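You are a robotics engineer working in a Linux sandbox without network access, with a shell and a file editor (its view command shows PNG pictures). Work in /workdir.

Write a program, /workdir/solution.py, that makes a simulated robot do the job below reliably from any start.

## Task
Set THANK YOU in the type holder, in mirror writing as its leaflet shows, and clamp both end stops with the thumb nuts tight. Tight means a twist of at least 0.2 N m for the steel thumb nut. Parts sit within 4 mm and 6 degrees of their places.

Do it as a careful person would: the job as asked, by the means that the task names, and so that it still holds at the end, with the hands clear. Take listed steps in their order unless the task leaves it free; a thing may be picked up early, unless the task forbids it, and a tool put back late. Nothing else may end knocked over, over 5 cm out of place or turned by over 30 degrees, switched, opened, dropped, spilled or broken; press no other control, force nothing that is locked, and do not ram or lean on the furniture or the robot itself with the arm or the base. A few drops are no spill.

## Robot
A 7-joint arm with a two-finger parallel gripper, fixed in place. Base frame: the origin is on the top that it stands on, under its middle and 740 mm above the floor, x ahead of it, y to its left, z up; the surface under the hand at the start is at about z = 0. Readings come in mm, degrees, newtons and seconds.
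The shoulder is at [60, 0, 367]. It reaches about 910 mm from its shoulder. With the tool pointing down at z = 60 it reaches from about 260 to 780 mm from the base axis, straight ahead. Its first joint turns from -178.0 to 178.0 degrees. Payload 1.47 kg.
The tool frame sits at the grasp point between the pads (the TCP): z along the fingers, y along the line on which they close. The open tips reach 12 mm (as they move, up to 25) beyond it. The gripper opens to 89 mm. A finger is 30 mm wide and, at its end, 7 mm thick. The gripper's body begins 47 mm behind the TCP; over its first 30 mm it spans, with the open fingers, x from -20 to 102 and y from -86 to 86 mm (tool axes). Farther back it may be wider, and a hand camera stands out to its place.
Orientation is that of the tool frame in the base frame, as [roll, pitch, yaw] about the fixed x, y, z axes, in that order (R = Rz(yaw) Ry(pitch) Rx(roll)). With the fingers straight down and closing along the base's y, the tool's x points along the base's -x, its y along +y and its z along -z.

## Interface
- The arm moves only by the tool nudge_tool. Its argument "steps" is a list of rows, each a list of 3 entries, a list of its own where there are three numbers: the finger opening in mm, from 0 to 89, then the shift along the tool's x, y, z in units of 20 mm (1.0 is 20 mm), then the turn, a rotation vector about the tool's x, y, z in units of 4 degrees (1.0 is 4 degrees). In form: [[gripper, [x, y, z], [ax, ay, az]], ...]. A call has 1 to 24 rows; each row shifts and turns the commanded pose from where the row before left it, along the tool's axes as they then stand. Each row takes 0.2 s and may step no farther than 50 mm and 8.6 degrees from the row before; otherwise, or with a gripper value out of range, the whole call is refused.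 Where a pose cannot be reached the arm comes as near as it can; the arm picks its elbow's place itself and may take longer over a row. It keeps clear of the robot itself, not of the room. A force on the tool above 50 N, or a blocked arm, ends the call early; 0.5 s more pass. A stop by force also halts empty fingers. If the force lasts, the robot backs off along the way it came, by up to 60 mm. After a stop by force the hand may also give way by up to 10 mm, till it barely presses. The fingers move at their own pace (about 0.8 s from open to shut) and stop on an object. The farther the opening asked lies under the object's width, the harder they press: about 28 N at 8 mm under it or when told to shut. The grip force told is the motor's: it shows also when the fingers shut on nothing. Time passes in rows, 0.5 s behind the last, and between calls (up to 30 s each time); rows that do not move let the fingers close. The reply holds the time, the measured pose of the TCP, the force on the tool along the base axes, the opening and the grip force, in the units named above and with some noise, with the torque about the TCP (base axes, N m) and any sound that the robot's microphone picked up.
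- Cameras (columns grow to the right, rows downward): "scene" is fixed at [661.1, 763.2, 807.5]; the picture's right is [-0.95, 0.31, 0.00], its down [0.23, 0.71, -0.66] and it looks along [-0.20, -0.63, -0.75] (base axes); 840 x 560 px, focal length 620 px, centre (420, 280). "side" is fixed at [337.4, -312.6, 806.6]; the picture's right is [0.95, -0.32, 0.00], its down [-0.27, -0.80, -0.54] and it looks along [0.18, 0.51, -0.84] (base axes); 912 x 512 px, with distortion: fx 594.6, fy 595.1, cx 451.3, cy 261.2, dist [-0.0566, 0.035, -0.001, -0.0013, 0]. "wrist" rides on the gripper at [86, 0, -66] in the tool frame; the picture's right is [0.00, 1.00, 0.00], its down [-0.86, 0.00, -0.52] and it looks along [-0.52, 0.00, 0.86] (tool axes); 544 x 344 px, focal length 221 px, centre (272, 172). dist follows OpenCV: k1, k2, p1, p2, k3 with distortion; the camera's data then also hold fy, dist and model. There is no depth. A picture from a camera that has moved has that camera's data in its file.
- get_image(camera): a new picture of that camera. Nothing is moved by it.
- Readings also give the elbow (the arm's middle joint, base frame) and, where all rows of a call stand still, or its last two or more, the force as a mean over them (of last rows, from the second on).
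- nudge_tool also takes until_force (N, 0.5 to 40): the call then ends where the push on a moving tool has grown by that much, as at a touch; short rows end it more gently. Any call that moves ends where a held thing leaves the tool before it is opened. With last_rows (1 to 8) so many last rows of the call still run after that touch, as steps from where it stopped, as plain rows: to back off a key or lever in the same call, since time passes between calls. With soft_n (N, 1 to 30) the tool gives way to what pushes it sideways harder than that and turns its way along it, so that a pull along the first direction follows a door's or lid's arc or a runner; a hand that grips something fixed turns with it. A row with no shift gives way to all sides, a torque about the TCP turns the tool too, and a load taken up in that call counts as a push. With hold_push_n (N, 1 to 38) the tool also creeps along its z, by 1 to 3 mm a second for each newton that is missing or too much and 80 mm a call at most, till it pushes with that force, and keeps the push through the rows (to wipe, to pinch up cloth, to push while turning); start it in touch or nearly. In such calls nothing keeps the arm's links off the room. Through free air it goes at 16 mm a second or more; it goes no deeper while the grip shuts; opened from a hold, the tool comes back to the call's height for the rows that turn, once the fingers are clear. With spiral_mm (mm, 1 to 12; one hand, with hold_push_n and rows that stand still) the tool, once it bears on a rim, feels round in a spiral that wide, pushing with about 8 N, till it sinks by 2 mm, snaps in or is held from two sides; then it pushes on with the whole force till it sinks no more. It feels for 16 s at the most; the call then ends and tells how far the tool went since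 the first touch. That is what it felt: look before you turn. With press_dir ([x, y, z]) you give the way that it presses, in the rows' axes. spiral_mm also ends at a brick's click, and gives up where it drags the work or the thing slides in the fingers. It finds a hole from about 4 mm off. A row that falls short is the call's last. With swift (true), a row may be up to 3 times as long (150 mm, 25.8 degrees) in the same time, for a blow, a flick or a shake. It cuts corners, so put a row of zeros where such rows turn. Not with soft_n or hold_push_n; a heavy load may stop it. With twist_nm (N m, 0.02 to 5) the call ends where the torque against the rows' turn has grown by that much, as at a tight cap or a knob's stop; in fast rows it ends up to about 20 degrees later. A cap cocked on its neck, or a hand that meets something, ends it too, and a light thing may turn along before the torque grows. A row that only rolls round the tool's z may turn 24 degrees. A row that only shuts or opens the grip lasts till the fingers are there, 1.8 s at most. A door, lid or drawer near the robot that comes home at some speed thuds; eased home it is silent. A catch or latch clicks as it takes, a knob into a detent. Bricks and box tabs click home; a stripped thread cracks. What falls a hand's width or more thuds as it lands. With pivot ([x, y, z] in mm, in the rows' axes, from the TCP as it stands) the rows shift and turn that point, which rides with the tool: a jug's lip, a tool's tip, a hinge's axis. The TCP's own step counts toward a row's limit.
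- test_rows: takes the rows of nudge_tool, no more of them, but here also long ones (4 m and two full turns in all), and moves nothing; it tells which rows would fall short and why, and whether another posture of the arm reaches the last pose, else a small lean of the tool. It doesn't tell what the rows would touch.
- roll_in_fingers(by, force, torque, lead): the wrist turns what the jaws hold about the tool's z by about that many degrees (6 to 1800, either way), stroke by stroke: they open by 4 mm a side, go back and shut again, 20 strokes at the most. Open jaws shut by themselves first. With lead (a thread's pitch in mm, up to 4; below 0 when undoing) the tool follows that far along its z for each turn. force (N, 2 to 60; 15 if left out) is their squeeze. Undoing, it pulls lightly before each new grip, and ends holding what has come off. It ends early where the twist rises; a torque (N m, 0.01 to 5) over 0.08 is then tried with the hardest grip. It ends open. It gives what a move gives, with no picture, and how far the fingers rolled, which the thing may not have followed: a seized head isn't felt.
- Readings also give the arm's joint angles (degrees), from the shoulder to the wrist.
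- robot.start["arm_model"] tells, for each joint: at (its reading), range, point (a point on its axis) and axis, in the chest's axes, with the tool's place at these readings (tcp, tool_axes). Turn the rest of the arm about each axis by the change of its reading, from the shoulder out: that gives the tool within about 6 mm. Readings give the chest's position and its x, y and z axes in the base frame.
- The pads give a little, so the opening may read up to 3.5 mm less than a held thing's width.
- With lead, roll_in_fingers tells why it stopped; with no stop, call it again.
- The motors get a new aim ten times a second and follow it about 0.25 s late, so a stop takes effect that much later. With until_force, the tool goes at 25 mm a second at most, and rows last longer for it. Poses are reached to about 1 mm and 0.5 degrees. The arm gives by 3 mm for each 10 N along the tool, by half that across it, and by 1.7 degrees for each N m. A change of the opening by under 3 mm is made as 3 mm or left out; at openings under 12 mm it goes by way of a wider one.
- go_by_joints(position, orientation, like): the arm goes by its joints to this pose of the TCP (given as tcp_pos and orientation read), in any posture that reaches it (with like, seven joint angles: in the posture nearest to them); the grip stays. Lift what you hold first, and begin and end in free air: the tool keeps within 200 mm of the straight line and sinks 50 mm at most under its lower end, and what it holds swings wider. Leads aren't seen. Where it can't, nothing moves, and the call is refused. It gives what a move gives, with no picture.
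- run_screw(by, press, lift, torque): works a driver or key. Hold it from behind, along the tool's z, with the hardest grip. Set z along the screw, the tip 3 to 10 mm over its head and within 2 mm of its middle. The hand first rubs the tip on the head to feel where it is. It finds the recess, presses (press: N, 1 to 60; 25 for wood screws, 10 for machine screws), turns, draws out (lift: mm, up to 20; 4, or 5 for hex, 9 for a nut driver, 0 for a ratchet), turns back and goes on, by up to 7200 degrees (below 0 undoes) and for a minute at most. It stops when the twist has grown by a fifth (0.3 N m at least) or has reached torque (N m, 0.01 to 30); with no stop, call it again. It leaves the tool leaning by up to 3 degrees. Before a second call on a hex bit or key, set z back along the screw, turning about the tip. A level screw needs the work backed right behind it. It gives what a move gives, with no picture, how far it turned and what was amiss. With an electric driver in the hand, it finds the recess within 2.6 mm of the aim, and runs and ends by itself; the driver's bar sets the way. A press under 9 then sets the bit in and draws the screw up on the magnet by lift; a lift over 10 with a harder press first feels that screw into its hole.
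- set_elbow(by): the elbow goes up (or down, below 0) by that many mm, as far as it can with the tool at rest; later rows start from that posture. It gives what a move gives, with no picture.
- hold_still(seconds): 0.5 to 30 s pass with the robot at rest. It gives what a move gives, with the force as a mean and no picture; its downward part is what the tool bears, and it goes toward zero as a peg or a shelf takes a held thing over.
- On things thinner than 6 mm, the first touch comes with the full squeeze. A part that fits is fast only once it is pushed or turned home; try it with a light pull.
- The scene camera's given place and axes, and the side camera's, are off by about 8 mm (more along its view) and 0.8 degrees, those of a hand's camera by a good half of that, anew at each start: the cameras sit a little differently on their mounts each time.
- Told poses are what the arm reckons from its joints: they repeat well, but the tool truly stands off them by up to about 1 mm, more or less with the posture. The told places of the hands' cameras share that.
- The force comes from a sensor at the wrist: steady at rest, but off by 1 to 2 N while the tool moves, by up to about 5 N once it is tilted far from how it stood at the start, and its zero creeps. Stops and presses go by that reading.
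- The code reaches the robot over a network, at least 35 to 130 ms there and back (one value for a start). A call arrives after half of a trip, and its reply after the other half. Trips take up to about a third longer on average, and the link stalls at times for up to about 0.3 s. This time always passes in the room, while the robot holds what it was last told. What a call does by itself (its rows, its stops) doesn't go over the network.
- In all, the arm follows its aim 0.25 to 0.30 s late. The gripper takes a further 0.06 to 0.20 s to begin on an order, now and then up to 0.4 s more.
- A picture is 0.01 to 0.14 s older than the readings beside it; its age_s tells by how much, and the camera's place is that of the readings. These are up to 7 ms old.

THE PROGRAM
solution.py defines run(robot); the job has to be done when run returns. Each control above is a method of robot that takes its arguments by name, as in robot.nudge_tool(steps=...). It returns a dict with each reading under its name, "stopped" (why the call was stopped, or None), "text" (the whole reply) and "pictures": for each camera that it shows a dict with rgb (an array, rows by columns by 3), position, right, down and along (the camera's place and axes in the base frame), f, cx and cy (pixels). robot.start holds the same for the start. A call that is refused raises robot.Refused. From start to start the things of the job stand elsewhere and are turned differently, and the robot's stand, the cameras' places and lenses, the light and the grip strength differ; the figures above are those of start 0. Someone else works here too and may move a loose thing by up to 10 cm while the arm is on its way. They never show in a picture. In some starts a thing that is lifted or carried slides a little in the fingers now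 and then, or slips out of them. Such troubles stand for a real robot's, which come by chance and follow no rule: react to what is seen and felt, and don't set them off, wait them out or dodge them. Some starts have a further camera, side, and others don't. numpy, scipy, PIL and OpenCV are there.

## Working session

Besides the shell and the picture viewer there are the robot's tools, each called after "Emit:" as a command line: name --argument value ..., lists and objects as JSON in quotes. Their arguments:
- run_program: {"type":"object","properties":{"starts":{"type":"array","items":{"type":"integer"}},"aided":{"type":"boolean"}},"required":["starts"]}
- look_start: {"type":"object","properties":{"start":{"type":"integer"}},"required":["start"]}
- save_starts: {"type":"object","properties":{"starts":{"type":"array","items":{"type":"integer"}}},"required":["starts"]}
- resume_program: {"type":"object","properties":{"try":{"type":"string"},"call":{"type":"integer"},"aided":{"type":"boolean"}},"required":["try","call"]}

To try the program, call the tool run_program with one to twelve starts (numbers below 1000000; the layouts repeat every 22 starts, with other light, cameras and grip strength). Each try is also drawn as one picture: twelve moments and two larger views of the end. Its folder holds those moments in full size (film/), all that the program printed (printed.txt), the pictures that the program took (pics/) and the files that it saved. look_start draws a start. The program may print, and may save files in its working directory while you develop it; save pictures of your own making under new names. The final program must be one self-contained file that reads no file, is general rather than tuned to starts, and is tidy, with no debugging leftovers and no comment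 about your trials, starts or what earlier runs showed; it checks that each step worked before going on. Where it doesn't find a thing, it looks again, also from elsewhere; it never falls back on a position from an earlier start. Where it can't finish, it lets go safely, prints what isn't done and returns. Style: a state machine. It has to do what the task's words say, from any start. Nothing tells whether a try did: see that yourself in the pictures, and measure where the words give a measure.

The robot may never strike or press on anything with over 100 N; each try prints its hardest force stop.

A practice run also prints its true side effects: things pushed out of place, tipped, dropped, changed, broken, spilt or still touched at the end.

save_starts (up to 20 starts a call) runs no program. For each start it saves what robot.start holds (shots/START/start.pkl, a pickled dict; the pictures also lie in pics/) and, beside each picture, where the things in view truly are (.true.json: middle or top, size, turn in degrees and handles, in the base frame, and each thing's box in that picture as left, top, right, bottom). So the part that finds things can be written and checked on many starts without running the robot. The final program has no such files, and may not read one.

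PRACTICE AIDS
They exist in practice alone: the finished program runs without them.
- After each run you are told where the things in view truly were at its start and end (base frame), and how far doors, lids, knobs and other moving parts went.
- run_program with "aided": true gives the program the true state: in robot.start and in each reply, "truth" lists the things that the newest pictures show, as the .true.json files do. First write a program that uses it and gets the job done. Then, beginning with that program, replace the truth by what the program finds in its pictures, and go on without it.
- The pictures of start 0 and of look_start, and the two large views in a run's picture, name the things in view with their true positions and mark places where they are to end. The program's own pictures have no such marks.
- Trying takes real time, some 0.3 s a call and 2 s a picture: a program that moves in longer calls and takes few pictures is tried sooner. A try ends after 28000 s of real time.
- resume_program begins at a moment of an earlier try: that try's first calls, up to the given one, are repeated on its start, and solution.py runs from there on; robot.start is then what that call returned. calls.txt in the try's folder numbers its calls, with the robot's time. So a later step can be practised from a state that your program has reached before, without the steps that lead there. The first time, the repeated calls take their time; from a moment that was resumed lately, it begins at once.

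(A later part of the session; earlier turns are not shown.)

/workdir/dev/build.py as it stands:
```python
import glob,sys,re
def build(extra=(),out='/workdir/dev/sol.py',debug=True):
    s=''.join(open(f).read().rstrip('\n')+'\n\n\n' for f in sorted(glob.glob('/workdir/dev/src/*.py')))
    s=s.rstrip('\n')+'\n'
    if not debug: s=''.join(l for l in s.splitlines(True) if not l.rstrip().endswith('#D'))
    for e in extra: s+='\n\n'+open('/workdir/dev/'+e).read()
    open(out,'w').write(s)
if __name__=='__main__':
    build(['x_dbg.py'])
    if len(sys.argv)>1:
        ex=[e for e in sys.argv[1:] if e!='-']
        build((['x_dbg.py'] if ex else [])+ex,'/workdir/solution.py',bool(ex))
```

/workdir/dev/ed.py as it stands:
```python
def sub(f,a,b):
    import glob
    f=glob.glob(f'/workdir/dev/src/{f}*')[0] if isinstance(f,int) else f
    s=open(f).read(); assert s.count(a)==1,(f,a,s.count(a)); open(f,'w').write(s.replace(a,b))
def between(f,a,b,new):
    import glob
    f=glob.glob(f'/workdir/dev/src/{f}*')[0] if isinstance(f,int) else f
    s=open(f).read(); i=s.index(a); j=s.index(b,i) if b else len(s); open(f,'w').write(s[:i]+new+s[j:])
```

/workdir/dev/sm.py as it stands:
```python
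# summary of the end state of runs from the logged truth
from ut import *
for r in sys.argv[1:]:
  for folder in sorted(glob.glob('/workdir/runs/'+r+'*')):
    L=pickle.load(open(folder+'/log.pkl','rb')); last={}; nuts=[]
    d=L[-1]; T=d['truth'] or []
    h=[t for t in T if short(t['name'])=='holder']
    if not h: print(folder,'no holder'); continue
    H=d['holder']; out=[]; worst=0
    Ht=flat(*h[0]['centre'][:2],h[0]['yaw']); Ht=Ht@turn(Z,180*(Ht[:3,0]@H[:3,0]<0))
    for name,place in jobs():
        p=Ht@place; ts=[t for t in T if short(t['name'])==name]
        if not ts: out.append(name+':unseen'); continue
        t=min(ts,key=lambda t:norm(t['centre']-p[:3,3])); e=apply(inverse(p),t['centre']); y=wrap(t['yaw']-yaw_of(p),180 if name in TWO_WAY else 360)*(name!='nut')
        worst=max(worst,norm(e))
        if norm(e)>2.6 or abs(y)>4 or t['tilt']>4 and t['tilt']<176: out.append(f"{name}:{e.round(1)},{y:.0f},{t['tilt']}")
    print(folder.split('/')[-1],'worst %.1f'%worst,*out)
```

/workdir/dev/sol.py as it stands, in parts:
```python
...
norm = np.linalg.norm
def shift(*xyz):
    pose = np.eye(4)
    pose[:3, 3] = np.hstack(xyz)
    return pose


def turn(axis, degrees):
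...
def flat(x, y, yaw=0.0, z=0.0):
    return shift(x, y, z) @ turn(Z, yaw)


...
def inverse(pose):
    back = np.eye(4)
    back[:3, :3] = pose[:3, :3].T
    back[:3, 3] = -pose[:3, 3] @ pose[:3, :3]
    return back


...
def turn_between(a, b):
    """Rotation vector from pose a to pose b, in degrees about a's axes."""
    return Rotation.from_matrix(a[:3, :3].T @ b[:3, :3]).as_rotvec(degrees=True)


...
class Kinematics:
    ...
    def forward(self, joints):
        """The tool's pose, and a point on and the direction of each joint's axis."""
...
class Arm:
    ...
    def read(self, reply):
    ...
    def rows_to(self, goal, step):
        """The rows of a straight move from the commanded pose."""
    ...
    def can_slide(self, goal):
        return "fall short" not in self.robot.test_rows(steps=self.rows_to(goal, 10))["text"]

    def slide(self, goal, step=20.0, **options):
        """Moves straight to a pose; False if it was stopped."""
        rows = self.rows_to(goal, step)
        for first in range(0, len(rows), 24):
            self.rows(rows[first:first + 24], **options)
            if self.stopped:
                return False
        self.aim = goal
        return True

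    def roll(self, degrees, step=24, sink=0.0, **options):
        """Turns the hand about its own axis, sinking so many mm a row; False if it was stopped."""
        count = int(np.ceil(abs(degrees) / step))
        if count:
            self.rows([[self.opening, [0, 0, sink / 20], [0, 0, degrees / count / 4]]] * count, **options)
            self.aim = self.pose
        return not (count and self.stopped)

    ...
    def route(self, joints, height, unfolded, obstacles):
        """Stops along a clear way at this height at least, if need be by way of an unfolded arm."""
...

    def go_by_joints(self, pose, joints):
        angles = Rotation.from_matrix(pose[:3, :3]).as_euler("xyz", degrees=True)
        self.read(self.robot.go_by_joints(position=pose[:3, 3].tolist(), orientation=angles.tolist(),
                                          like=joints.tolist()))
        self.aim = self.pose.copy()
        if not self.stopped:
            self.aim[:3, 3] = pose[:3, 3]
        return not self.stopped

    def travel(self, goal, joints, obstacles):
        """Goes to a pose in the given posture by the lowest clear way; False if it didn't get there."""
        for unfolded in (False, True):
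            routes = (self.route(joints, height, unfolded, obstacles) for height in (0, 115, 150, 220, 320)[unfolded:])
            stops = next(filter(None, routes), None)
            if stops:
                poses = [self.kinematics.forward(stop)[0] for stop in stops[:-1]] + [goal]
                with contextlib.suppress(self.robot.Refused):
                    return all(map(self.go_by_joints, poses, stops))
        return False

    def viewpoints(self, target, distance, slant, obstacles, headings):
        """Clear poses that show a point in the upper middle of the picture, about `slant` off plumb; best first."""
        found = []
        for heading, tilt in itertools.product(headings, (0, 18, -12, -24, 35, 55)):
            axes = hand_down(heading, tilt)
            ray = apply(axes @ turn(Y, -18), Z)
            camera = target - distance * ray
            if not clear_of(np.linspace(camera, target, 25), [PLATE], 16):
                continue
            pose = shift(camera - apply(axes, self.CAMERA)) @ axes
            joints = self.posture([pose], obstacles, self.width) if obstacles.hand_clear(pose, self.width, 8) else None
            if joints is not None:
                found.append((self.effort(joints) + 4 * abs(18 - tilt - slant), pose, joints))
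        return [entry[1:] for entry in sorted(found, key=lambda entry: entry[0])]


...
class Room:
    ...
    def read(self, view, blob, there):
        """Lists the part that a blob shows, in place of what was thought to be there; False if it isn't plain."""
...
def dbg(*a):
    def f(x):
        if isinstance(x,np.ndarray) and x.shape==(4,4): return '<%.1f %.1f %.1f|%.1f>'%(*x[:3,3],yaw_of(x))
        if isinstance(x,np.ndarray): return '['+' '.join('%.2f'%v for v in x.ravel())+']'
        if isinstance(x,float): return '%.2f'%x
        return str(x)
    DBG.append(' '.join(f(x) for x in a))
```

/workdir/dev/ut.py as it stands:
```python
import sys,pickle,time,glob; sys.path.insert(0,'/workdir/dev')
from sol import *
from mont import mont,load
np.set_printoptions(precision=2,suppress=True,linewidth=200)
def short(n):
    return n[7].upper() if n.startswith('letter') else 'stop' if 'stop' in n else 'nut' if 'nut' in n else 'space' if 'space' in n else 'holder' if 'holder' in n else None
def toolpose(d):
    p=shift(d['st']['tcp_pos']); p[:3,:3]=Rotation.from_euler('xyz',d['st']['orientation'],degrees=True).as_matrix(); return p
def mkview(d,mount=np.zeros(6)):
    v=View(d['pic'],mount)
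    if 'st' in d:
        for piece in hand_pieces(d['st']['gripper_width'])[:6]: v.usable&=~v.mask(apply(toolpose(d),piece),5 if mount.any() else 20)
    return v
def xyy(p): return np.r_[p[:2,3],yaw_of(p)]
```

```bash
cd /workdir/dev; cat src/70_plans.py; cat t57.py; cat jb.py; ls ../ | tail -30
```

```text
# ---------------------------------------------------------------- grasps and places

APPROACH = 50
SLIDE = 12  # how far a part can slide down the fingers before it falls
TIP = finger_reach(21)
TILTS = (0, 15, -15, 25, -25, 35, -35, 45, 55)
GRIP_DEPTHS = (8, 5.5, 3.5, 1.5, -0.5, -2.5), (-4.5, -6)  # of the tips past a part's middle: good, and last resort
TWO_WAY = ("N", "O", "space")

# A way to take a part: the tool's pose in the part's frame, the opening and the joints for the approach,
# the hand's tilt at which the part stands level on the table again, and whether it can be set so.
Grasp = collections.namedtuple("Grasp", "tool opening joints lean direct")


def approach(pose):
    return [backed_off(pose, by) for by in (APPROACH, 25, 12, 0)]


def setting_grasps(name):
    """Tool poses, in the part's frame, with which it can be set into the holder."""
    width, _, height = SIZES[name]
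    if name == "nut":
        return [shift(0, 0, 3 + TIP - height / 2) @ hand_down(heading) for heading in range(0, 360, 30)]
    if name == "stop":
        return [shift(STOP_HOLE - 3, 0, 6.2 + TIP - height / 2) @ hand_down(heading) for heading in (0, 180)]
    # The fingers are wider than a type; they stand out only on the side where the line is still open.
    grasps = [shift(width / 2 - 16.5, 0, 10.2 + TIP - height / 2) @ hand_down(heading) for heading in (0, 180)]
    return grasps + [turn(Z, 180) @ grasp for grasp in grasps if name in TWO_WAY]


def hover_height(name, place):
    """How far above its place a part is clear of all that is in the holder, even if it slides in the fingers."""
    return CHANNEL_FLOOR + TYPE_HEIGHT + SLIDE + 3 - (place[2, 3] - SIZES[name][2] / 2)


def width_across(name, tool):
    return np.ptp(body(name) @ tool[:3, 1])


def on_table(name, tool, lean):
    """The pose of a part so held, standing on the table at the origin under a hand of this tilt."""
    pose = hand_down(0, lean) @ inverse(tool)
    return shift(-pose[:2, 3], -apply(pose, body(name))[:, 2].min()) @ pose


def release_tilt(lean):
    """The nearest tilt that the table leaves room for; the part tips the rest of the way by itself."""
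    return np.clip(lean, min(TILTS), max(TILTS))


def drop_height(name, tool, lean):
    """How far a part so held is still off the table when the fingers come down to it."""
    hand = on_table(name, tool, release_tilt(lean)) @ tool
    return max(0, 1.5 - apply(hand, hand_points(round(width_across(name, tool))))[:, 2].min())


def held_well(name, tool):
    """True if the pads cover enough of a part; of a round one they must cover the middle."""
    points = 0.3 * body(name, 7) + COLLAR_HEIGHT / 2 * Z if name == "nut" else body(name, 7)
    x, _, z = apply(inverse(tool), points).T
    return ((abs(x) < 15) & (z < TIP)).mean() >= 0.2


def sides(name):
    """The directions, in a part's frame, in which it has a face or a rim."""
    return [*circles(1, 0), Z, -Z] if name == "nut" else [X, -X, Y, -Y, Z, -Z]


def hand_frames(thing):
    """(cost, tool pose at the part's middle in its frame) for all ways in which the fingers might close on it."""
    for axis, skew in itertools.product(sides(thing.name), (0,) if thing.name == "nut" else (0, 15, -15, 28, -28)):
        across = apply(turn(Z, skew), thing.pose[:3, :3] @ axis)
        if abs(across[2]) > 0.65:
            continue
        down = (across[2] * across - Z) / np.sqrt(1 - across[2] ** 2)
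        frame = np.eye(4)
        frame[:3, :3] = thing.pose[:3, :3].T @ np.c_[np.cross(across, down), across, down]
        for tilt in TILTS:
            cost = abs(tilt) + 2 * abs(skew) + 100 * abs(across[2]) + max(width_across(thing.name, frame) - 30, 0)
            yield cost, frame @ turn(Y, tilt)


def leans(name, tool):
    """(cost, tilt of the hand) for each face on which a part so held can be put down."""
    for up in sides(name):
        x, y, z = up @ tool[:3, :3]
        lean = np.degrees(np.arctan2(x, -z))
        short = abs(lean - release_tilt(lean))
        if abs(y) < 0.25 and short < 22:
            yield 400 * turns_to_right(name, hand_down(0, lean) @ inverse(tool)) + 0.3 * abs(lean) + 3 * short, lean


class Planner:
    def __init__(self, arm, room):
        self.arm, self.room = arm, room

    def seats(self, name, place, tool, holder, obstacles):
        """(pose of the part, joints above it) for each way to set a part so held into its place."""
        spins = (180 * (name in TWO_WAY and tool[0, 3] > 0),)
        for spin in (-yaw_of(tool), 180 - yaw_of(tool)) if name == "nut" else spins:
            seat = place @ turn(Z, spin)
            hand = holder @ seat @ tool
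            sweep = range(0, 360, 15) if name == "nut" else ()
            if all(obstacles.hand_clear(hand @ turn(Z, angle), 37) for angle in sweep):
                joints = self.arm.posture([lifted(hand, hover_height(name, place)), hand], obstacles, 32)
                if joints is not None:
                    yield seat, joints

    def workable(self, holder):
        """True if all the rest can be set with the holder standing so."""
        obstacles = self.room.obstacles([])
        return all(any(any(self.seats(name, place, tool, holder, obstacles)) for tool in setting_grasps(name)[:2])
                   for name, place in self.room.todo()[::-1])

    def reach_for(self, thing, tool, obstacles, lean, direct):
        """The grasp with this tool pose, if the hand can come in to it and shut."""
        width, hand = width_across(thing.name, tool), thing.pose @ tool
        if obstacles.hand_clear(hand, width):
            for play, spare in ((16, 5), (10, 3), (6, 0)):
                if obstacles.hand_clear(hand, width + play + spare):
                    joints = self.arm.posture(approach(hand), obstacles, width + play)
                    if joints is not None:
                        return Grasp(tool, width + play, joints, lean, direct)
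        return None

    def direct_grasps(self, thing, place):
        """Grasps that take the part straight into the holder, best first."""
        obstacles, found = self.room.obstacles(self.room.solids(but=thing.pose)), []
        for tool in setting_grasps(thing.name) if thing.standing() else ():
            grasp = self.reach_for(thing, tool, obstacles, 0, True)
            seat = grasp and next(self.seats(thing.name, place, tool, self.room.holder, self.room.obstacles([])), None)
            if seat:
                wrists = np.array([grasp.joints[6], seat[1][6]])
                cost = 0.3 * self.arm.effort(grasp.joints) + 4 * np.maximum(abs(wrists) - 120, 0).sum()
                # With the camera on a stop's outer side the holder's end is in the picture.
                found.append((cost - 5 * grasp.opening - 200 * (thing.name == "stop") * tool[0, 0], grasp))
        return [grasp for _, grasp in sorted(found, key=lambda entry: entry[0])]

    def fetching_grasps(self, thing):
        """Any grasps, also with a leaning hand, that can bring the part to a better spot or right it; best first."""
        name, obstacles = thing.name, self.room.obstacles(self.room.solids(but=thing.pose))
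        asides = (0, 4, -4, 9, -9) + (18, -18, 26, -26) * (name == "stop")
        options = [(cost + more + 2 * abs(aside), frame @ shift(aside, 0, 0), lean)
                   for cost, frame in hand_frames(thing) for more, lean in leans(name, frame) for aside in asides]
        for depths, (_, frame, lean) in itertools.product(GRIP_DEPTHS, sorted(options, key=lambda entry: entry[0])):
            for depth in depths:
                tool = frame @ shift(0, 0, depth - TIP)
                if not held_well(name, tool):
                    break
                fingers = apply(thing.pose @ tool, hand_points(round(width_across(name, tool))))
                if drop_height(name, tool, lean) <= 7 * (name == "nut") and obstacles.clear(fingers):
                    grasp = self.reach_for(thing, tool, obstacles, lean, False)
                    if grasp and grasp.joints[3] > 25 and abs(grasp.joints[6]) < 160:
                        yield grasp
                    break

    def free_spots(self, near, room_around):
        """Points of bare table that are well clear of everything, the nearest first."""
        obstacles = self.room.obstacles()
        spots = grid(np.arange(-200, 750, 25), np.arange(-650, 700, 25), (8,))
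        out = norm(spots[:, :2] - SHOULDER, axis=1)
        spots = spots[(out > 280) & (out < 620)]
        around = grid(*[(-room_around, 0, room_around)] * 2, (0,))
        for spot in spots[np.argsort(norm(spots[:, :2] - near[:2, 3], axis=1))]:
            if obstacles.clear(spot[None], room_around, [PLATE]) and obstacles.clear(spot + around):
                yield spot

    def set_downs(self, name, grasp, place=None):
        """(pose of the hand, joints) above spots for the held part, from which it can go straight to `place`."""
        obstacles, heading = self.room.obstacles(), yaw_of(self.arm.pose)
        level, released = (on_table(name, grasp.tool, lean) for lean in (grasp.lean, release_tilt(grasp.lean)))
        choosy = place is not None and turns_to_right(name, level) == 0
        spots = itertools.chain(*(itertools.islice(self.free_spots(self.arm.pose, room), 0, 180, 3) for room in (55, 38)))
        for spot in spots:
            for spin in (0, 30, -30, 60, -60, 90, -90, 135, -135, 180):
                there = flat(*spot[:2], heading + spin)
                hand = lifted(there @ released @ grasp.tool, 3 + drop_height(name, grasp.tool, grasp.lean))
                joints = self.arm.posture([lifted(hand, 32), *approach(hand)[::-1]], obstacles, self.arm.width + 10)
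                if joints is not None and joints[3] < 152 and abs(joints[6]) < 150 and (
                        not choosy or self.direct_grasps(Thing(name, there @ level), place)):
                    yield lifted(hand, 32), joints
                    break

    def pulls(self):
        """Ways to draw the holder by its walls to where it can be worked on: (tool pose, its end, joints); least first."""
        holder, obstacles = self.room.holder, self.room.obstacles(self.room.loose())
        footprint = grid(np.linspace(-1, 1, 23) * HOLDER_SIZE[0] / 2, np.linspace(-1, 1, 6) * HOLDER_SIZE[1] / 2, (9,))
        changes = grid(np.arange(-80, 81, 8), np.arange(-80, 81, 8), np.arange(-25, 26, 5))
        # The fingers can turn the holder only while it slides.
        changes = changes[norm(changes[:, :2], axis=1) > np.maximum(3 * abs(changes[:, 2]), 10)]
        grips = [shift(x, 0, 15) @ hand_down(heading, tilt) @ shift(0, 0, -TIP + abs(tilt) / -4)
                 for tilt in (0, 15, -15) for x in (0, 30, -30, 58, -58) for heading in (0, 180)]
        for change in sorted(changes, key=lambda change: norm(change * (1, 1, 1.5))):
            stages = [holder @ flat(*change * share) for share in (0.5, 1)]
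            sways = (shift(x, y, 0) @ stages[1] for x, y in ((0, 0), (4, 4), (4, -4), (-4, 4), (-4, -4)))
            if all(obstacles.clear(apply(stage, footprint), 2) for stage in stages) and all(map(self.workable, sways)):
                for grip in grips:
                    joints = self.arm.posture(approach(holder @ grip) + [stages[1] @ grip], obstacles, 46)
                    if joints is not None and abs(joints[6]) < 140:
                        yield holder @ grip, stages[1] @ grip, joints
                        break
from jb import *
job,L=mkjob('049_103',-1); d=L[-1]; print(d['tag'],d['st']['tcp_pos'],d['st']['orientation'],d['st']['joint angles'])
th=[t for t in job.room.things if t.name=='T'][0]
g=[g for g in itertools.islice(job.planner.fetching_grasps(th),5)]
for x in g: print((th.pose@x.tool)[:3,2].round(2),x.lean,drop_height('T',x.tool,x.lean),abs(x.tool-d['grasp']).max().round(2))
x=min(g,key=lambda x:abs(x.tool-d['grasp']).max()); job.room.strike(th); job.thing=th; job.grasp=x
hand=th.pose@x.tool; moveto(job,lifted(hand,45)); job.arm.width=width_across('T',x.tool)
job.arm.load=np.vstack([apply(inverse(x.tool), body('T')) + slid * Z for slid in (0, SLIDE)])
ob=job.room.obstacles()
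print(job.arm.joints.round(), ob.hand_clear(job.arm.pose,job.arm.width), ob.arm_clear(job.arm.kinematics.links(job.arm.joints)))
for p,j in itertools.islice(job.planner.set_downs('T',x,job.place()),6):
    print(p[:3,3].round(),j.round(),[job.arm.route(j,h,False,ob) is not None for h in (0,115,150,220,320)],[job.arm.raised(job.arm.joints,h,ob) is not None for h in (115,150,220,320)],[job.arm.raised(j,h,ob) is not None for h in (115,150,220,320)])
from t15 import *
class Fake:
    class Refused(Exception): pass
    def __init__(s,start): s.start=start
def getlog(r): return load(glob.glob('/workdir/runs/'+r.replace('_','_start'))[0])
def mkjob(r,idx=-1):
    L=getlog(r); d=L[idx]; folder=glob.glob('/workdir/runs/'+r.replace('_','_start'))[0]
    try: start=pickle.load(open(folder+'/end.pkl','rb'))['start']
    except FileNotFoundError: start=pickle.load(open('/workdir/shots/%d/start.pkl'%(int(r.split('_')[1])%22),'rb'))
    job=Job(Fake(start)); job.arm.read(d['st']); job.arm.mount=d['mount']; job.arm.aim=job.arm.pose
    job.room=job.planner.room=room=mkroom(d); room.lid=find_lid([mkview(e,d["mount"]) for e in L if e["cam"]=="wrist" and e["tag"].split()[0] in("survey","calibrate")])
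    first=next(e for e in L if e['mount'].any()); h=room.holder; room.holder=first['holder']
    room.map_clutter([mkview(e,np.zeros(6)) for e in L if e['cam']=='wrist' and e['tag'].split()[0] in('survey','calibrate') and not View.remount(mkview(e),d['mount'])]); room.holder=h
    return job,L
def moveto(job,pose):
    job.arm.joints=job.arm.kinematics.solve(pose,job.arm.joints); job.arm.pose=job.arm.aim=pose
dev
pics
runs
shots
solution.py
start0
```

```bash
cd /workdir/runs; ls | tail -12; cat ../dev/x_tap.py; cat ../dev/x_drop.py; for r in 049_start103 040_start69 040_start72 042_start80; do echo == $r; grep -n REFUSED $r*/dbg.txt | head -5 | cut -c1-400; done
```

```text
045_start87
046_start82
047_start82
047_start83
048_start101
048_start102
048_start103
048_start104
048_start107
048_start109
049_start101
049_start103
import pickle,traceback,time
LOG=[]; SEEN=set()
class Tap:
    def __init__(s,r): s.r=r; s.start=r.start; s.Refused=r.Refused; s.last=r.start; s.n=0; s.job=None
    def __getattr__(s,n):
        def f(**k):
            s.n+=1
            try: r=getattr(s.r,n)(**k)
            except s.r.Refused as e: dbg('  REFUSED',n,str(e)[:150]); raise
            if n=='test_rows' and 'short' in r['text']: dbg('! WOULD',r['text'][:120])
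            if n=='get_image':
                p=dict(r['pictures'][k['camera']]); p['png']=cv2.imencode('.png',p.pop('rgb'))[1]
                LOG.append(dict(pic=p,truth=r.get('truth'),tag=STATE[0],cam=k['camera'],mount=s.job.arm.mount.copy(),holder=s.job.room.holder,grasp=s.job.grasp and s.job.grasp.tool,things=[(t.name,t.pose) for t in s.job.room.things],built=len(s.job.room.built),leaflet=s.job.room.leaflet,
                    st={a:b for a,b in s.last.items() if a not in('pictures','truth','arm_model')}))
                dbg('  pic',len(LOG)-1,'call',s.n)
            elif 'tcp_pos' in r:
                s.last=r
                if r['stopped']: dbg('  stopped',n,r['stopped'][:62],r['tcp_pos'],r['wrist_force'])
                if 'out of reach' in r['text']: dbg('! SHORT',STATE[0],[l[48:] for l in r['text'].split('\n') if 'out of reach' in l])
                if 'hear' in r['text'] or 'sound' in r['text']: dbg('  SOUND',[l for l in r['text'].split('\n') if 'hear' in l or 'sound' in l])
            return r
        return f
STATE=['']
def run(robot):
    tap=Tap(robot); job=tap.job=Job(tap)
    try: job.run()
    except Exception: traceback.print_exc(); dbg(traceback.format_exc())
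    dbg('END clock',tap.last['clock'],'calls',tap.n,'pics',len(LOG),'cpu',time.process_time())
    pickle.dump(LOG,open('log.pkl','wb')); pickle.dump(dict(start={k:v for k,v in robot.start.items() if k!='pictures'},last={k:v for k,v in tap.last.items() if k!='pictures'}),open('end.pkl','wb')); open('dbg.txt','w').write('\n'.join(DBG)+'\n')
    print('; '.join(l[2:40].replace('the ','') for l in DBG if l.startswith('!') and not l.startswith(('! felt','! exam')) and 'awkw' not in l)[-300:])
DROP=dict(p=0.45,most=1)
_get=Tap.__getattr__
def _getattr(s,n):
    f=_get(s,n)
    if n!='go_by_joints': return f
    def g(**k):
        job=s.job; arm=job.arm
        if 'rng' not in s.__dict__: s.rng=np.random.default_rng(int(abs(s.start['tcp_pos'][0])*10)+DROP.get('seed',0)); s.drops=collections.Counter()
        rng=s.rng; key=len(job.room.built)
        if arm.load is None or not STATE[0].startswith('carry') or s.drops[key]>=DROP['most'] or rng.random()>DROP['p']: return f(**k)
        s.drops[key]+=1; share=min(1,rng.uniform(0.1,1.5)); goal=np.array(k['like'])
        if share<1:
            j=arm.joints+share*(goal-arm.joints); p=arm.kinematics.forward(j)[0]
            k=dict(position=p[:3,3].tolist(),orientation=Rotation.from_matrix(p[:3,:3]).as_euler('xyz',degrees=True).tolist(),like=j.tolist())
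        r=f(**k); nud=_get(s,'nudge_tool'); w=r['gripper_width']
        tilt=(rng.normal(size=3)*(0.6,0.6,0.8)).clip(-1.2,1.2); v=np.r_[rng.normal(size=2)*0.2,-0.05]
        nud(steps=[[0,[0,0,-0.1],tilt.tolist()]]*3+[[w+14,v.tolist(),[0,0,0]]]*3+[[w+14,[0,0,0],(-tilt).tolist()]]*3)
        dbg('! DROP',job.thing.name,share,np.array(r['tcp_pos']))
        return nud(steps=[[0,[0,0,0],[0,0,0]]])
    return g
Tap.__getattr__=_getattr
== 049_start103
97:  REFUSED go_by_joints it found no way there; nothing moved
98:  REFUSED go_by_joints it found no way there; nothing moved
99:  REFUSED go_by_joints it found no way there; nothing moved
100:  REFUSED go_by_joints it found no way there; nothing moved
101:  REFUSED go_by_joints it found no way there; nothing moved
== 040_start69
124:  REFUSED go_by_joints it found no way there; nothing moved
125:  REFUSED go_by_joints it found no way there; nothing moved
126:  REFUSED go_by_joints it found no way there; nothing moved
127:  REFUSED go_by_joints it found no way there; nothing moved
128:  REFUSED go_by_joints it found no way there; nothing moved
== 040_start72
147:  REFUSED go_by_joints it found no way there; nothing moved
148:  REFUSED go_by_joints it found no way there; nothing moved
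149:  REFUSED go_by_joints it found no way there; nothing moved
150:  REFUSED go_by_joints it found no way there; nothing moved
151:  REFUSED go_by_joints it found no way there; nothing moved
== 042_start80
99:  REFUSED go_by_joints it found no way there; nothing moved
100:  REFUSED go_by_joints it found no way there; nothing moved
101:  REFUSED go_by_joints it found no way there; nothing moved
102:  REFUSED go_by_joints it found no way there; nothing moved
103:  REFUSED go_by_joints it found no way there; nothing moved
```

```bash
cd /workdir/runs; for r in 049_start103 040_start69 040_start72 042_start80; do echo == $r; uniq -c $r/dbg.txt | grep -B5 -A5 REFUSED | cut -c1-200; done; head -c 1500 049_start103/calls.txt; tail -n 32 049_start103/calls.txt | cut -c1-300
```

```text
== 049_start103
      1   pic 26 call 65
      1   measured 0.23 <0.0 -0.2 0.1|0.0> False 37.00 65.00
      1 take T <329.7 187.1 78.8|-157.1>
      1 ! 0 the T lies awkwardly
      1 set_down T <349.5 196.3 78.2|-157.6>
     24   REFUSED go_by_joints it found no way there; nothing moved
      1 ! GIVE UP there is no free spot for the T
     12   REFUSED go_by_joints it found no way there; nothing moved
      1   stopped nudge_tool stopped in row 18: the force on the tool changed by as much as [350.0, 196.1, 32.5] [0.0, 0.0, 0.8]
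      1 END clock 119.30 calls 108 pics 27 cpu 18.75
== 040_start69
      1 ! 1 the H lies awkwardly
      1 set_down H <134.4 256.2 78.0|8.6>
      1   stopped nudge_tool stopped in row 20: the force on the tool changed by as much as [103.0, 454.7, 28.3] [0.6, -0.6, 0.4]
      1   put <99.7 476.8 12.6|98.4> [-0.17 -0.00 0.98]
      1 examine H <109.1 413.2 56.7|98.6>
     31   REFUSED go_by_joints it found no way there; nothing moved
      1   pic 36 call 147
      1   pic 37 call 149
      1   stray [98.14 475.24 12.00] 1.66
      1   stray [107.74 516.04 50.00] 0.72
      1   stray [78.94 439.24 50.00] 0.66
== 040_start72
      1   pic 37 call 114
      1   measured 0.23 <0.0 0.1 -0.2|-0.0> False 31.00 75.00
      1 take N <134.1 282.3 81.0|-37.2>
      1 ! 3 the N lies awkwardly
      1 set_down N <123.7 290.6 78.1|-37.2>
     14   REFUSED go_by_joints it found no way there; nothing moved
      1   stopped nudge_tool stopped in row 20: the force on the tool changed by as much as [71.5, 503.6, 28.0] [0.8, 0.0, -0.4]
      1   put <50.7 500.7 13.3|-171.9> [-0.34 -0.00 0.94]
      1 examine N <112.2 508.6 56.9|-171.7>
      1   pic 38 call 148
      1   pic 39 call 150
== 042_start80
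      1   pic 27 call 67
      1   measured 0.22 <-0.4 0.5 0.0|-0.9> False 32.00 55.00
      1 take T <249.2 475.0 73.3|114.7>
      1 ! 0 the T lies awkwardly
      1 set_down T <260.1 447.3 77.3|115.1>
      6   REFUSED go_by_joints it found no way there; nothing moved
      1   stopped nudge_tool stopped in row 20: the force on the tool changed by as much as [339.3, 459.7, 29.7] [1.0, 0.9, -0.3]
      1   put <351.1 476.6 10.4|-34.9> [-0.00 -1.00 0.00]
      1 examine T <315.1 425.6 58.2|55.0>
      1   pic 28 call 89
      1   pic 29 call 91
1 0.8 s nudge_tool
2 2.3 s nudge_tool
3 2.4 s get_image
4 8.7 s go_by_joints
5 8.8 s get_image
6 10.3 s go_by_joints
7 10.5 s get_image
8 12.7 s go_by_joints
9 12.8 s get_image
10 18.7 s go_by_joints
11 18.8 s get_image
12 21.0 s go_by_joints
13 21.1 s get_image
14 24.3 s go_by_joints
15 24.4 s get_image
16 29.0 s go_by_joints
17 29.1 s get_image
18 30.7 s go_by_joints
19 30.8 s get_image
20 32.9 s go_by_joints
21 33.0 s get_image
22 36.4 s go_by_joints
23 36.5 s get_image
24 38.9 s go_by_joints
25 39.0 s get_image
26 42.2 s go_by_joints
27 42.3 s get_image
28 45.3 s go_by_joints
29 45.4 s get_image
30 48.7 s go_by_joints
31 48.8 s get_image
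32 54.8 s go_by_joints
33 54.9 s get_image
34 57.2 s go_by_joints
35 57.3 s get_image
36 60.6 s go_by_joints
37 60.8 s get_image
38 63.1 s go_by_joints
39 63.2 s get_image
40 65.5 s go_by_joints
41 65.6 s test_rows
42 65.7 s get_image
43 66.8 s nudge_tool
44 69.1 s nudge_tool
45 70.4 s nudge_tool
46 70.7 s get_image
47 72.2 s nudge_tool
48 75.7 s go_by_joints
49 78.1 s nudge_tool
50 79.4 s nudge_tool
51 80.8 s nudge_tool
52 82.0 s nudge_tool
53 83.2 s go_by_joints
54 83.3 s get_image
55 86.3 s go_by_joints
56 86.4 s get_image
57 88.1 s go_by_joints
58 88.2 s get_image
59 90.0 s go_by_joints
60 90.1 s get_image
61 92.8 s go_by_joints
62 92.9 s get_image
63 99.2 s go_by_joints
64 99.3 s test_rows
65 99.4 s get_image
66 100.4 s nudge_tool
67 102.7 s nudge_tool
68 103.9 s nudge_tool
69 105.3 s nudge_tool
70 117.0 s nudge_tool
71 118.0 s nudge41 65.6 s test_rows
42 65.7 s get_image
43 66.8 s nudge_tool
44 69.1 s nudge_tool
45 70.4 s nudge_tool
46 70.7 s get_image
47 72.2 s nudge_tool
48 75.7 s go_by_joints
49 78.1 s nudge_tool
50 79.4 s nudge_tool
51 80.8 s nudge_tool
52 82.0 s nudge_tool
53 83.2 s go_by_joints
54 83.3 s get_image
55 86.3 s go_by_joints
56 86.4 s get_image
57 88.1 s go_by_joints
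58 88.2 s get_image
59 90.0 s go_by_joints
60 90.1 s get_image
61 92.8 s go_by_joints
62 92.9 s get_image
63 99.2 s go_by_joints
64 99.3 s test_rows
65 99.4 s get_image
66 100.4 s nudge_tool
67 102.7 s nudge_tool
68 103.9 s nudge_tool
69 105.3 s nudge_tool
70 117.0 s nudge_tool
71 118.0 s nudge_tool
72 119.3 s nudge_tool
```

```bash
cd /workdir/dev; cp -r src src_bak_049; cat src/10_geometry.py; cat ed.py; grep -n "can_slide\|rows_to" -r src x_*.py
```

```text
"""Sets THANK YOU in the type holder and clamps the end stops. Units: mm, degrees, N."""
import collections
import contextlib
import functools
import itertools

import cv2
import numpy as np
from scipy.ndimage import gaussian_filter1d
from scipy.optimize import least_squares
from scipy.spatial.transform import Rotation

# ---------------------------------------------------------------- poses

X, Y, Z = np.eye(3)
norm = np.linalg.norm


def shift(*xyz):
    pose = np.eye(4)
    pose[:3, 3] = np.hstack(xyz)
    return pose


def turn(axis, degrees):
    x, y, z = axis
    cross = np.array([[0, -z, y], [z, 0, -x], [-y, x, 0]])
    angle = np.radians(degrees)
    pose = np.eye(4)
    pose[:3, :3] += np.sin(angle) * cross + (1 - np.cos(angle)) * cross @ cross
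    return pose


def flat(x, y, yaw=0.0, z=0.0):
    return shift(x, y, z) @ turn(Z, yaw)


def backed_off(pose, by):
    return pose @ shift(0, 0, -by)


def lifted(pose, by):
    return shift(0, 0, by) @ pose


def inverse(pose):
    back = np.eye(4)
    back[:3, :3] = pose[:3, :3].T
    back[:3, 3] = -pose[:3, 3] @ pose[:3, :3]
    return back


def apply(pose, points):
    return np.asarray(points, float) @ pose[:3, :3].T + pose[:3, 3]


def yaw_of(pose):
    return np.degrees(np.arctan2(pose[1, 0], pose[0, 0]))


def wrap(degrees, period=360):
    return (degrees + period / 2) % period - period / 2


def gap(a, b):
    """Level distance between two poses."""
    return norm(a[:2, 3] - b[:2, 3])


def turn_between(a, b):
    """Rotation vector from pose a to pose b, in degrees about a's axes."""
    return Rotation.from_matrix(a[:3, :3].T @ b[:3, :3]).as_rotvec(degrees=True)


def hand_down(heading, tilt=0.0):
    """Fingers down, camera side towards `heading`, fingers swung to that side by `tilt`."""
    return turn(Z, heading) @ turn(X, 180) @ turn(Y, tilt)


def grid(xs, ys, zs):
    return np.array(list(itertools.product(xs, ys, zs)), float)


@functools.lru_cache(maxsize=None)
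def circles(radius, *heights):
    return np.vstack([apply(turn(Z, angle), grid((radius,), (0,), heights)) for angle in range(0, 360, 15)])


def sub(f,a,b):
    import glob
    f=glob.glob(f'/workdir/dev/src/{f}*')[0] if isinstance(f,int) else f
    s=open(f).read(); assert s.count(a)==1,(f,a,s.count(a)); open(f,'w').write(s.replace(a,b))
def between(f,a,b,new):
    import glob
    f=glob.glob(f'/workdir/dev/src/{f}*')[0] if isinstance(f,int) else f
    s=open(f).read(); i=s.index(a); j=s.index(b,i) if b else len(s); open(f,'w').write(s[:i]+new+s[j:])
src/80_job.py:311:            if self.go([(backed_off(hand, APPROACH), self.grasp.joints)]) and self.arm.can_slide(hand):
src/60_robot.py:46:    def rows_to(self, goal, step):
src/60_robot.py:56:    def can_slide(self, goal):
src/60_robot.py:57:        return "fall short" not in self.robot.test_rows(steps=self.rows_to(goal, 10))["text"]
src/60_robot.py:61:        rows = self.rows_to(goal, step)
```

```bash
cd /workdir/dev; python3 - <<'E'
from ed import *
between(60,'    def rows_to(self, goal, step):','    def roll(self','''    def rows_along(self, poses):
        """The rows that lead from the commanded pose through these poses."""
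        return [[self.opening, ((inverse(a) @ b)[:3, 3] / 20).tolist(), (turn_between(a, b) / 4).tolist()]
                for a, b in zip([self.aim, *poses], poses)]

    def can_follow(self, poses):
        some = poses[::-1][::len(poses) // 24 + 1][::-1]
        return "fall short" not in self.robot.test_rows(steps=self.rows_along(some))["text"]

    def follow(self, poses, **options):
        """Moves through poses that lie close together; False if it was stopped."""
        rows = self.rows_along(poses)
        for first in range(0, len(rows), 24):
            self.rows(rows[first:first + 24], **options)
            if self.stopped:
                return False
        self.aim = poses[-1]
        return True

    def slide(self, goal, step=20.0, **options):
        """Moves straight to a pose; False if it was stopped."""
        return self.follow(line(self.aim, goal, step), **options)

''')
sub(10,'''def hand_down(heading''','''def line(a, b, step):
    """Poses along the straight way from a to b, at most `step` and 6 degrees apart."""
    way, twist = b[:3, 3] - a[:3, 3], turn_between(a, b)
    count = int(max(1, np.ceil(norm(way) / step), np.ceil(norm(twist) / 6)))
    angle = norm(twist)
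    axis = twist / angle if angle else Z
    return [shift(share * way) @ a @ turn(axis, share * angle) for share in np.arange(1, count) / count] + [b]


def hand_down(heading''')
sub(80,"self.arm.can_slide(hand):","self.arm.can_slide(hand):")
sub(60,'''    def slide(self, goal''','''    def can_slide(self, goal):
        return self.can_follow(line(self.aim, goal, 10))

    def slide(self, goal''')
between(60,'    def go_by_joints(self','    def viewpoints','''    def swing(self, pose, joints):
        """Goes along one leg; where the robot finds no way by its joints, the leg is spelled out in rows."""
        angles = Rotation.from_matrix(pose[:3, :3]).as_euler("xyz", degrees=True)
        try:
            self.read(self.robot.go_by_joints(position=pose[:3, 3].tolist(), orientation=angles.tolist(),
                                              like=joints.tolist()))
        except self.robot.Refused:
            count = int(abs(joints - self.joints) @ (3, 3, 3, 2, 1, 1, 1) / 6) + 2
            track = [self.kinematics.forward(step)[0] for step in np.linspace(self.joints, joints, count)[1:-1]]
            dbg('! rows', self.joints.round(), joints.round(), count)  #D
            return self.can_follow(track + [pose]) and self.follow(track + [pose])
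        self.aim = self.pose.copy()
        if not self.stopped:
            self.aim[:3, 3] = pose[:3, 3]
        return not self.stopped

    def travel(self, goal, joints, obstacles):
        """Goes to a pose in the given posture by the lowest clear way; False if it didn't get there."""
        for unfolded in (False, True):
            routes = (self.route(joints, height, unfolded, obstacles) for height in (0, 115, 150, 220, 320)[unfolded:])
            stops = next(filter(None, routes), None)
            if stops:
                poses = [self.kinematics.forward(stop)[0] for stop in stops[:-1]] + [goal]
                if all(map(self.swing, poses, stops)):
                    return True
        return False

''')
E
grep -n "\bline\b" src/*.py | grep -v '"""' | head -20; python3 build.py; python3 build.py x_tap.py x_drop.py
```

```text
src/10_geometry.py:75:def line(a, b, step):
src/20_parts.py:42:    line = ["T", "H", "A", "N", "K", "space", "Y", "O", "U"]
src/20_parts.py:44:    edge = (sum(SIZES[name][0] + play for name in line) - play) / 2
src/20_parts.py:45:    for name in line:
src/60_robot.py:66:        return self.can_follow(line(self.aim, goal, 10))
src/60_robot.py:70:        return self.follow(line(self.aim, goal, step), **options)
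src/65_room.py:131:        line = view.covered([solid for solid in solids if solid[0] in BRASS], -2)
src/65_room.py:140:            odd = np.where(holder, view.black, view.dark) & ~grown(view.brass, 4) & (line | ~hidden & ~lid)
src/65_room.py:142:            odd = np.where(lid | line, view.grey & ~view.dark, ~view.table & ~view.brass & ~hidden & ~holder)
src/70_plans.py:26:    # The fingers are wider than a type; they stand out only on the side where the line is still open.
src/80_job.py:288:            # The highest first, and of those in the channel the last of the line.
```

```bash
cd /workdir/dev; python3 - <<'E'
from ed import *
sub(10,'def line(a, b, step):','def straight(a, b, step):')
sub(60,'line(self.aim, goal, 10)','straight(self.aim, goal, 10)')
sub(60,'line(self.aim, goal, step)','straight(self.aim, goal, step)')
sub(60,'''            return self.can_follow(track + [pose]) and self.follow(track + [pose])
''','''            if not self.can_follow(track + [pose]):
                raise
            return self.follow(track + [pose])
''')
sub(60,'''                if all(map(self.swing, poses, stops)):
                    return True
''','''                with contextlib.suppress(self.robot.Refused):
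                    return all(map(self.swing, poses, stops))
''')
E
grep -n "\bstraight\b" src/*.py | grep -v '"""'; python3 build.py; python3 build.py x_tap.py x_drop.py; python3 -c "
from sol import *
a=flat(100,20,30,50)@turn(Y,20); b=flat(140,-20,70,90)
p=straight(a,b,20); print(len(p),[ (norm((inverse(x)@y)[:3,3]).round(1),turn_between(x,y).round(1)) for x,y in zip([a]+p,p)]); print(straight(a,a,5)[0]-a)"
```

```text
src/10_geometry.py:75:def straight(a, b, step):
src/60_robot.py:66:        return self.can_follow(straight(self.aim, goal, 10))
src/60_robot.py:70:        return self.follow(straight(self.aim, goal, step), **options)
8 [(np.float64(8.7), array([-0.9, -2.4,  4.9])), (np.float64(8.7), array([-0.9, -2.4,  4.9])), (np.float64(8.7), array([-0.9, -2.4,  4.9])), (np.float64(8.7), array([-0.9, -2.4,  4.9])), (np.float64(8.7), array([-0.9, -2.4,  4.9])), (np.float64(8.7), array([-0.9, -2.4,  4.9])), (np.float64(8.7), array([-0.9, -2.4,  4.9])), (np.float64(8.7), array([-0.9, -2.4,  4.9]))]
[[0. 0. 0. 0.]
 [0. 0. 0. 0.]
 [0. 0. 0. 0.]
 [0. 0. 0. 0.]]
```

Emit:
run_program --starts '[103]' --aided true

```text
start 103: the program ran to its end; ended at 1171 s after 780 calls; force stops 0; side effects: none; picture: runs/050_start103/film.png
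truly, at the start (base frame, mm): type holder middle [306.0, 88.0, 19.0], turned -60.0 degrees; letter t type middle [519.0, 109.0, 12.0], turned -89.0 degrees; letter h type middle [363.0, -241.0, 12.0], turned -145.0 degrees; letter a type middle [472.0, 208.0, 12.0], turned -116.0 degrees; letter n type middle [204.0, -155.0, 12.0], turned 149.0 degrees; letter k type middle [456.0, 75.0, 12.0], turned -123.0 degrees; brass space middle [101.0, -231.0, 10.0], turned 81.0 degrees; letter y type middle [492.0, 149.0, 12.0], turned -101.0 degrees; letter o type middle [161.0, -52.0, 12.0], turned -8.0 degrees; letter u type middle [734.0, 191.0, 12.0], turned -177.0 degrees; black end stop middle [343.0, 299.0, 8.0], turned -180.0 degrees; black end stop middle [254.0, -193.0, 8.0], turned 9.0 degrees; steel thumb nut middle [505.0, 41.0, 7.0], turned -90.0 degrees; steel thumb nut middle [521.0, -24.0, 7.0], turned -161.0 degrees; type leaflet middle [662.0, -139.0, 133.0], turned -137.0 degrees; letter r type middle [177.0, -205.0, 12.0], turned -135.0 degrees
truly, at the end (base frame, mm): type holder middle [305.0, 88.0, 19.0], turned -60.0 degrees; letter t type middle [272.0, 148.0, 32.0], turned 120.0 degrees; letter h type middle [280.0, 133.0, 32.0], turned 120.0 degrees; letter a type middle [288.0, 118.0, 32.0], turned 120.0 degrees; letter n type middle [297.0, 103.0, 32.0], turned 119.0 degrees; letter k type middle [305.0, 88.0, 32.0], turned 119.0 degrees; brass space middle [313.0, 74.0, 30.0], turned -61.0 degrees; letter y type middle [321.0, 61.0, 32.0], turned 119.0 degrees; letter o type middle [330.0, 46.0, 32.0], turned -61.0 degrees; letter u type middle [338.0, 30.0, 32.0], turned 119.0 degrees; black end stop middle [255.0, 178.0, 19.0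], turned 120.0 degrees; black end stop middle [357.0, -1.0, 19.0], turned -61.0 degrees; steel thumb nut middle [249.0, 188.0, 33.0], turned 80.0 degrees; steel thumb nut middle [362.0, -12.0, 33.0], turned 39.0 degrees; letter v type middle [170.0, -113.0, 12.0], turned -135.0 degrees; letter r type middle [177.0, -205.0, 12.0], turned -135.0 degrees
THANK YOU is set and both end stops are clamped.
2.60 83.70]; 6 Y slipped out of fingers; DROP O 1.00 [335.00 38.40 93.80]; 7 O slipped out of fingers; DROP U 1 [343.80 21.30 94.00]; 8 U slipped out of fingers; DROP stop 0.83 [266.30 205.30 90.30]; 9 stop slipped out of fingers; DROP stop 0.52 [330.00 -107.40 82.70]; 10 stop slipped out of fingers
```

```bash
cd /workdir; grep -n "^!\|REFUSED" runs/050_start103/dbg.txt | cut -c1-170 | head -50; python3 dev/sm.py 050
```

```text
70:! DROP T 0.72 [345.40 149.90 95.40]
72:! 0 the T slipped out of the fingers
84:! examined T <355.4 145.7 11.5|-117.1> [0.00 -0.00 -1.00] 0.17 3
94:! 0 the T lies awkwardly
104:! examined T <424.6 275.1 10.5|-57.7> [-0.00 -1.00 -0.00] 0.22 3
112:! 0 the T lies awkwardly
123:! examined T <450.7 300.6 11.5|-57.6> [-0.00 0.00 1.00] 0.32 3
185:! DROP N 1 [302.20 96.40 93.30]
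187:! 3 the N slipped out of the fingers
199:! examined N <359.6 149.3 11.5|121.3> [0.00 -0.00 1.00] 0.31 3
266:! DROP Y 0.11 [477.20 142.60 83.70]
268:! 6 the Y slipped out of the fingers
280:! examined Y <512.8 119.1 8.5|101.7> [-1.00 0.00 0.00] 0.18 3
293:! 6 the Y lies awkwardly
304:! examined Y <522.5 123.8 11.5|23.8> [-0.00 0.00 1.00] 0.33 3
329:! 7 the O lies awkwardly
340:! examined O <325.1 -100.1 11.5|-8.0> [0.00 0.00 1.00] 0.29 3
351:! DROP O 1.00 [335.00 38.40 93.80]
353:! 7 the O slipped out of the fingers
365:! examined O <403.3 80.4 10.5|-2.3> [0.00 1.00 -0.00] 0.18 3
378:! 7 the O lies awkwardly
389:! examined O <550.2 150.2 11.5|177.5> [0.00 0.00 1.00] 0.35 3
417:! DROP U 1 [343.80 21.30 94.00]
419:! 8 the U slipped out of the fingers
432:! examined U <451.3 -106.9 8.0|32.7> [-1.00 0.00 0.00] 0.21 3
451:! 8 the U lies awkwardly
462:! examined U <547.6 125.0 11.5|10.1> [0.00 -0.00 1.00] 0.33 3
495:! DROP stop 0.83 [266.30 205.30 90.30]
497:! 9 the stop slipped out of the fingers
509:! examined stop <333.8 213.7 7.5|75.6> [0.00 -0.00 1.00] 0.28 3
534:! felt stop [-0.48 -0.17 -0.22] stopped in row 4: it sank and bears again, or is held from two sides; the commanded pose is now the measured one
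547:! DROP stop 0.52 [330.00 -107.40 82.70]
549:! 10 the stop slipped out of the fingers
562:! examined stop <328.6 -109.8 7.5|-11.6> [0.00 -0.00 1.00] 0.26 3
050_start103 worst 1.9
```

View /workdir/runs/050_start103/film.png

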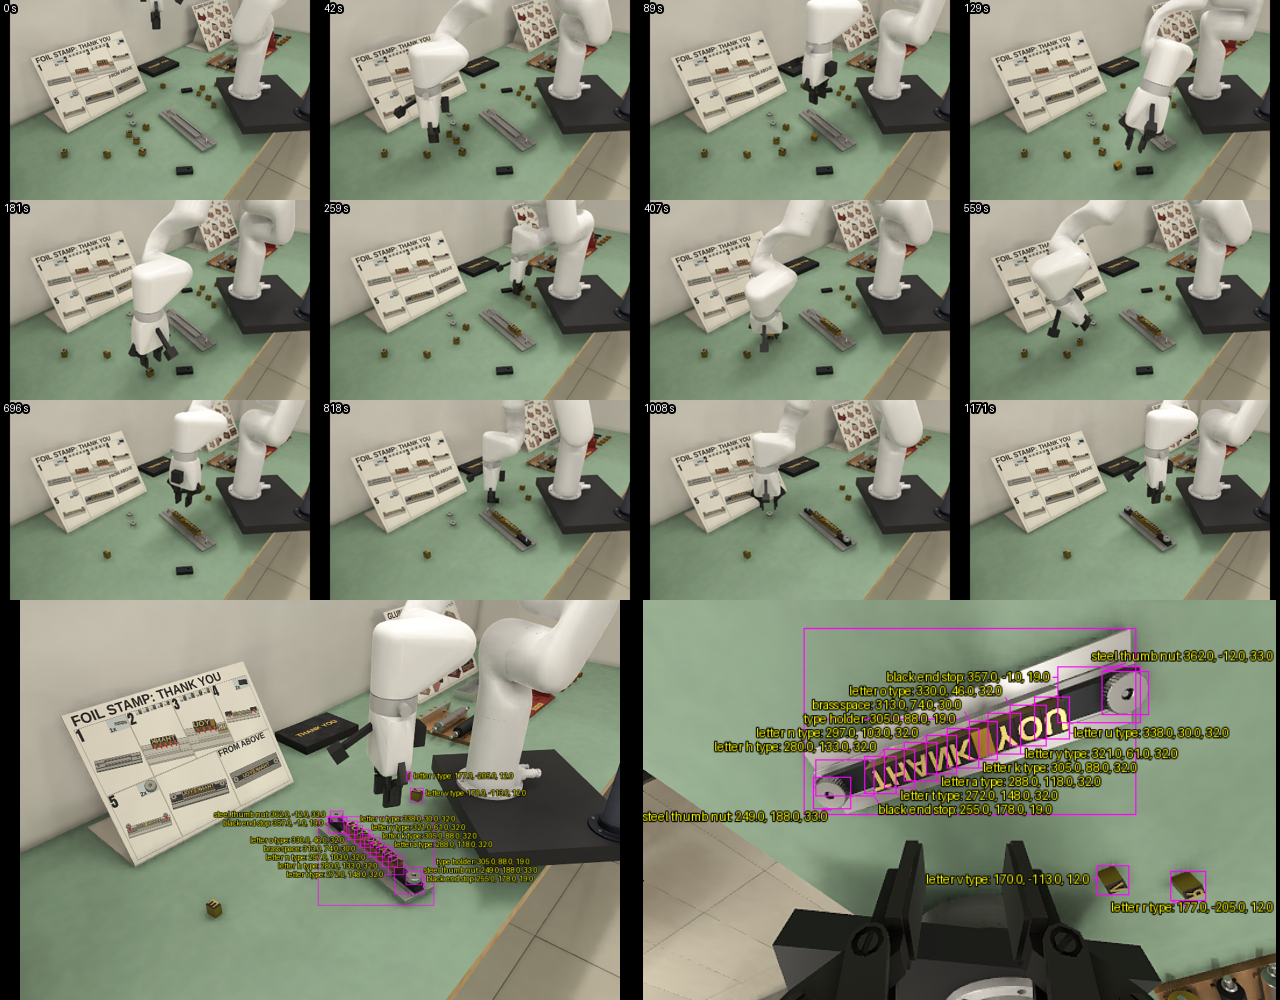

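```bash
cd /workdir/dev; python3 t57.py; cat x_flip.py | head -30
```

```text
approach T [329.7, 187.1, 78.8] [-179.9, 24.8, -157.1] [70.3, 23.3, -30.1, 171.2, -4.3, -35.1, -154.3]
[ 0.39  0.16 -0.91] 65.0 0 0.0
[ 0.39  0.16 -0.91] 65.0 0 3.63
[-0. -0. -1.] 1.0718559273613445e-17 0 11.87
[ 0. -0. -1.] -2.653115248246427e-17 0 11.87
[ 0. -0. -1.] 2.653115248246427e-17 0 11.87
[  68.   24.  -30.  168.   -6.  -33. -154.] True True
[468. 286.  64.] [  15.   56.    3.   87.   40.   79. -149.] [False, False, False, True, True] [True, False, True, True] [True, True, True, True]
[468. 311.  64.] [  17.   57.    3.   85.   42.   79. -148.] [False, False, False, True, True] [True, False, True, True] [True, True, True, True]
[493. 311.  64.] [  16.   61.    3.   77.   40.   82. -145.] [False, False, False, True, True] [True, False, True, True] [True, True, True, True]
[468. 336.  64.] [  19.   59.    3.   83.   43.   78. -146.] [False, False, False, True, True] [True, False, True, True] [True, True, True, True]
[518. 311.  64.] [  15.   66.    3.   68.   39.   86. -143.] [False, False, False, True, True] [True, False, True, True] [True, True, True, True]
[543. 286.  64.] [  13.   71.    3.   59.   37.   91. -142.] [False, False, False, True, True] [True, False, True, True] [True, True, True, True]
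SIGN=[-1,0]
_up=uprightness
def uprightness(name,pose): return _up(name,pose)*(SIGN[0] if name=='nut' else 1)
def choose(self):
    nuts=[t for t in self.room.things if t.name=='nut']
    if len(nuts)<2 and self.thing: return self.seek('nut')
    self.thing=min(nuts,key=lambda t:gap(t.pose,self.thing.pose if self.thing else shift(350,200,0)))
    if self.thing.standing():
        dbg('! ARRIVED',SIGN[0],self.setbacks); SIGN[0]*=-1; SIGN[1]+=1; self.setbacks=0; self.misses=0
        if SIGN[1]>=6: return None
    return self.approach
Job.choose=choose
_sd=Planner.set_downs
Planner.set_downs=lambda self,name,grasp,place=None: _sd(self,name,grasp,place if SIGN[0]>0 else None)
```

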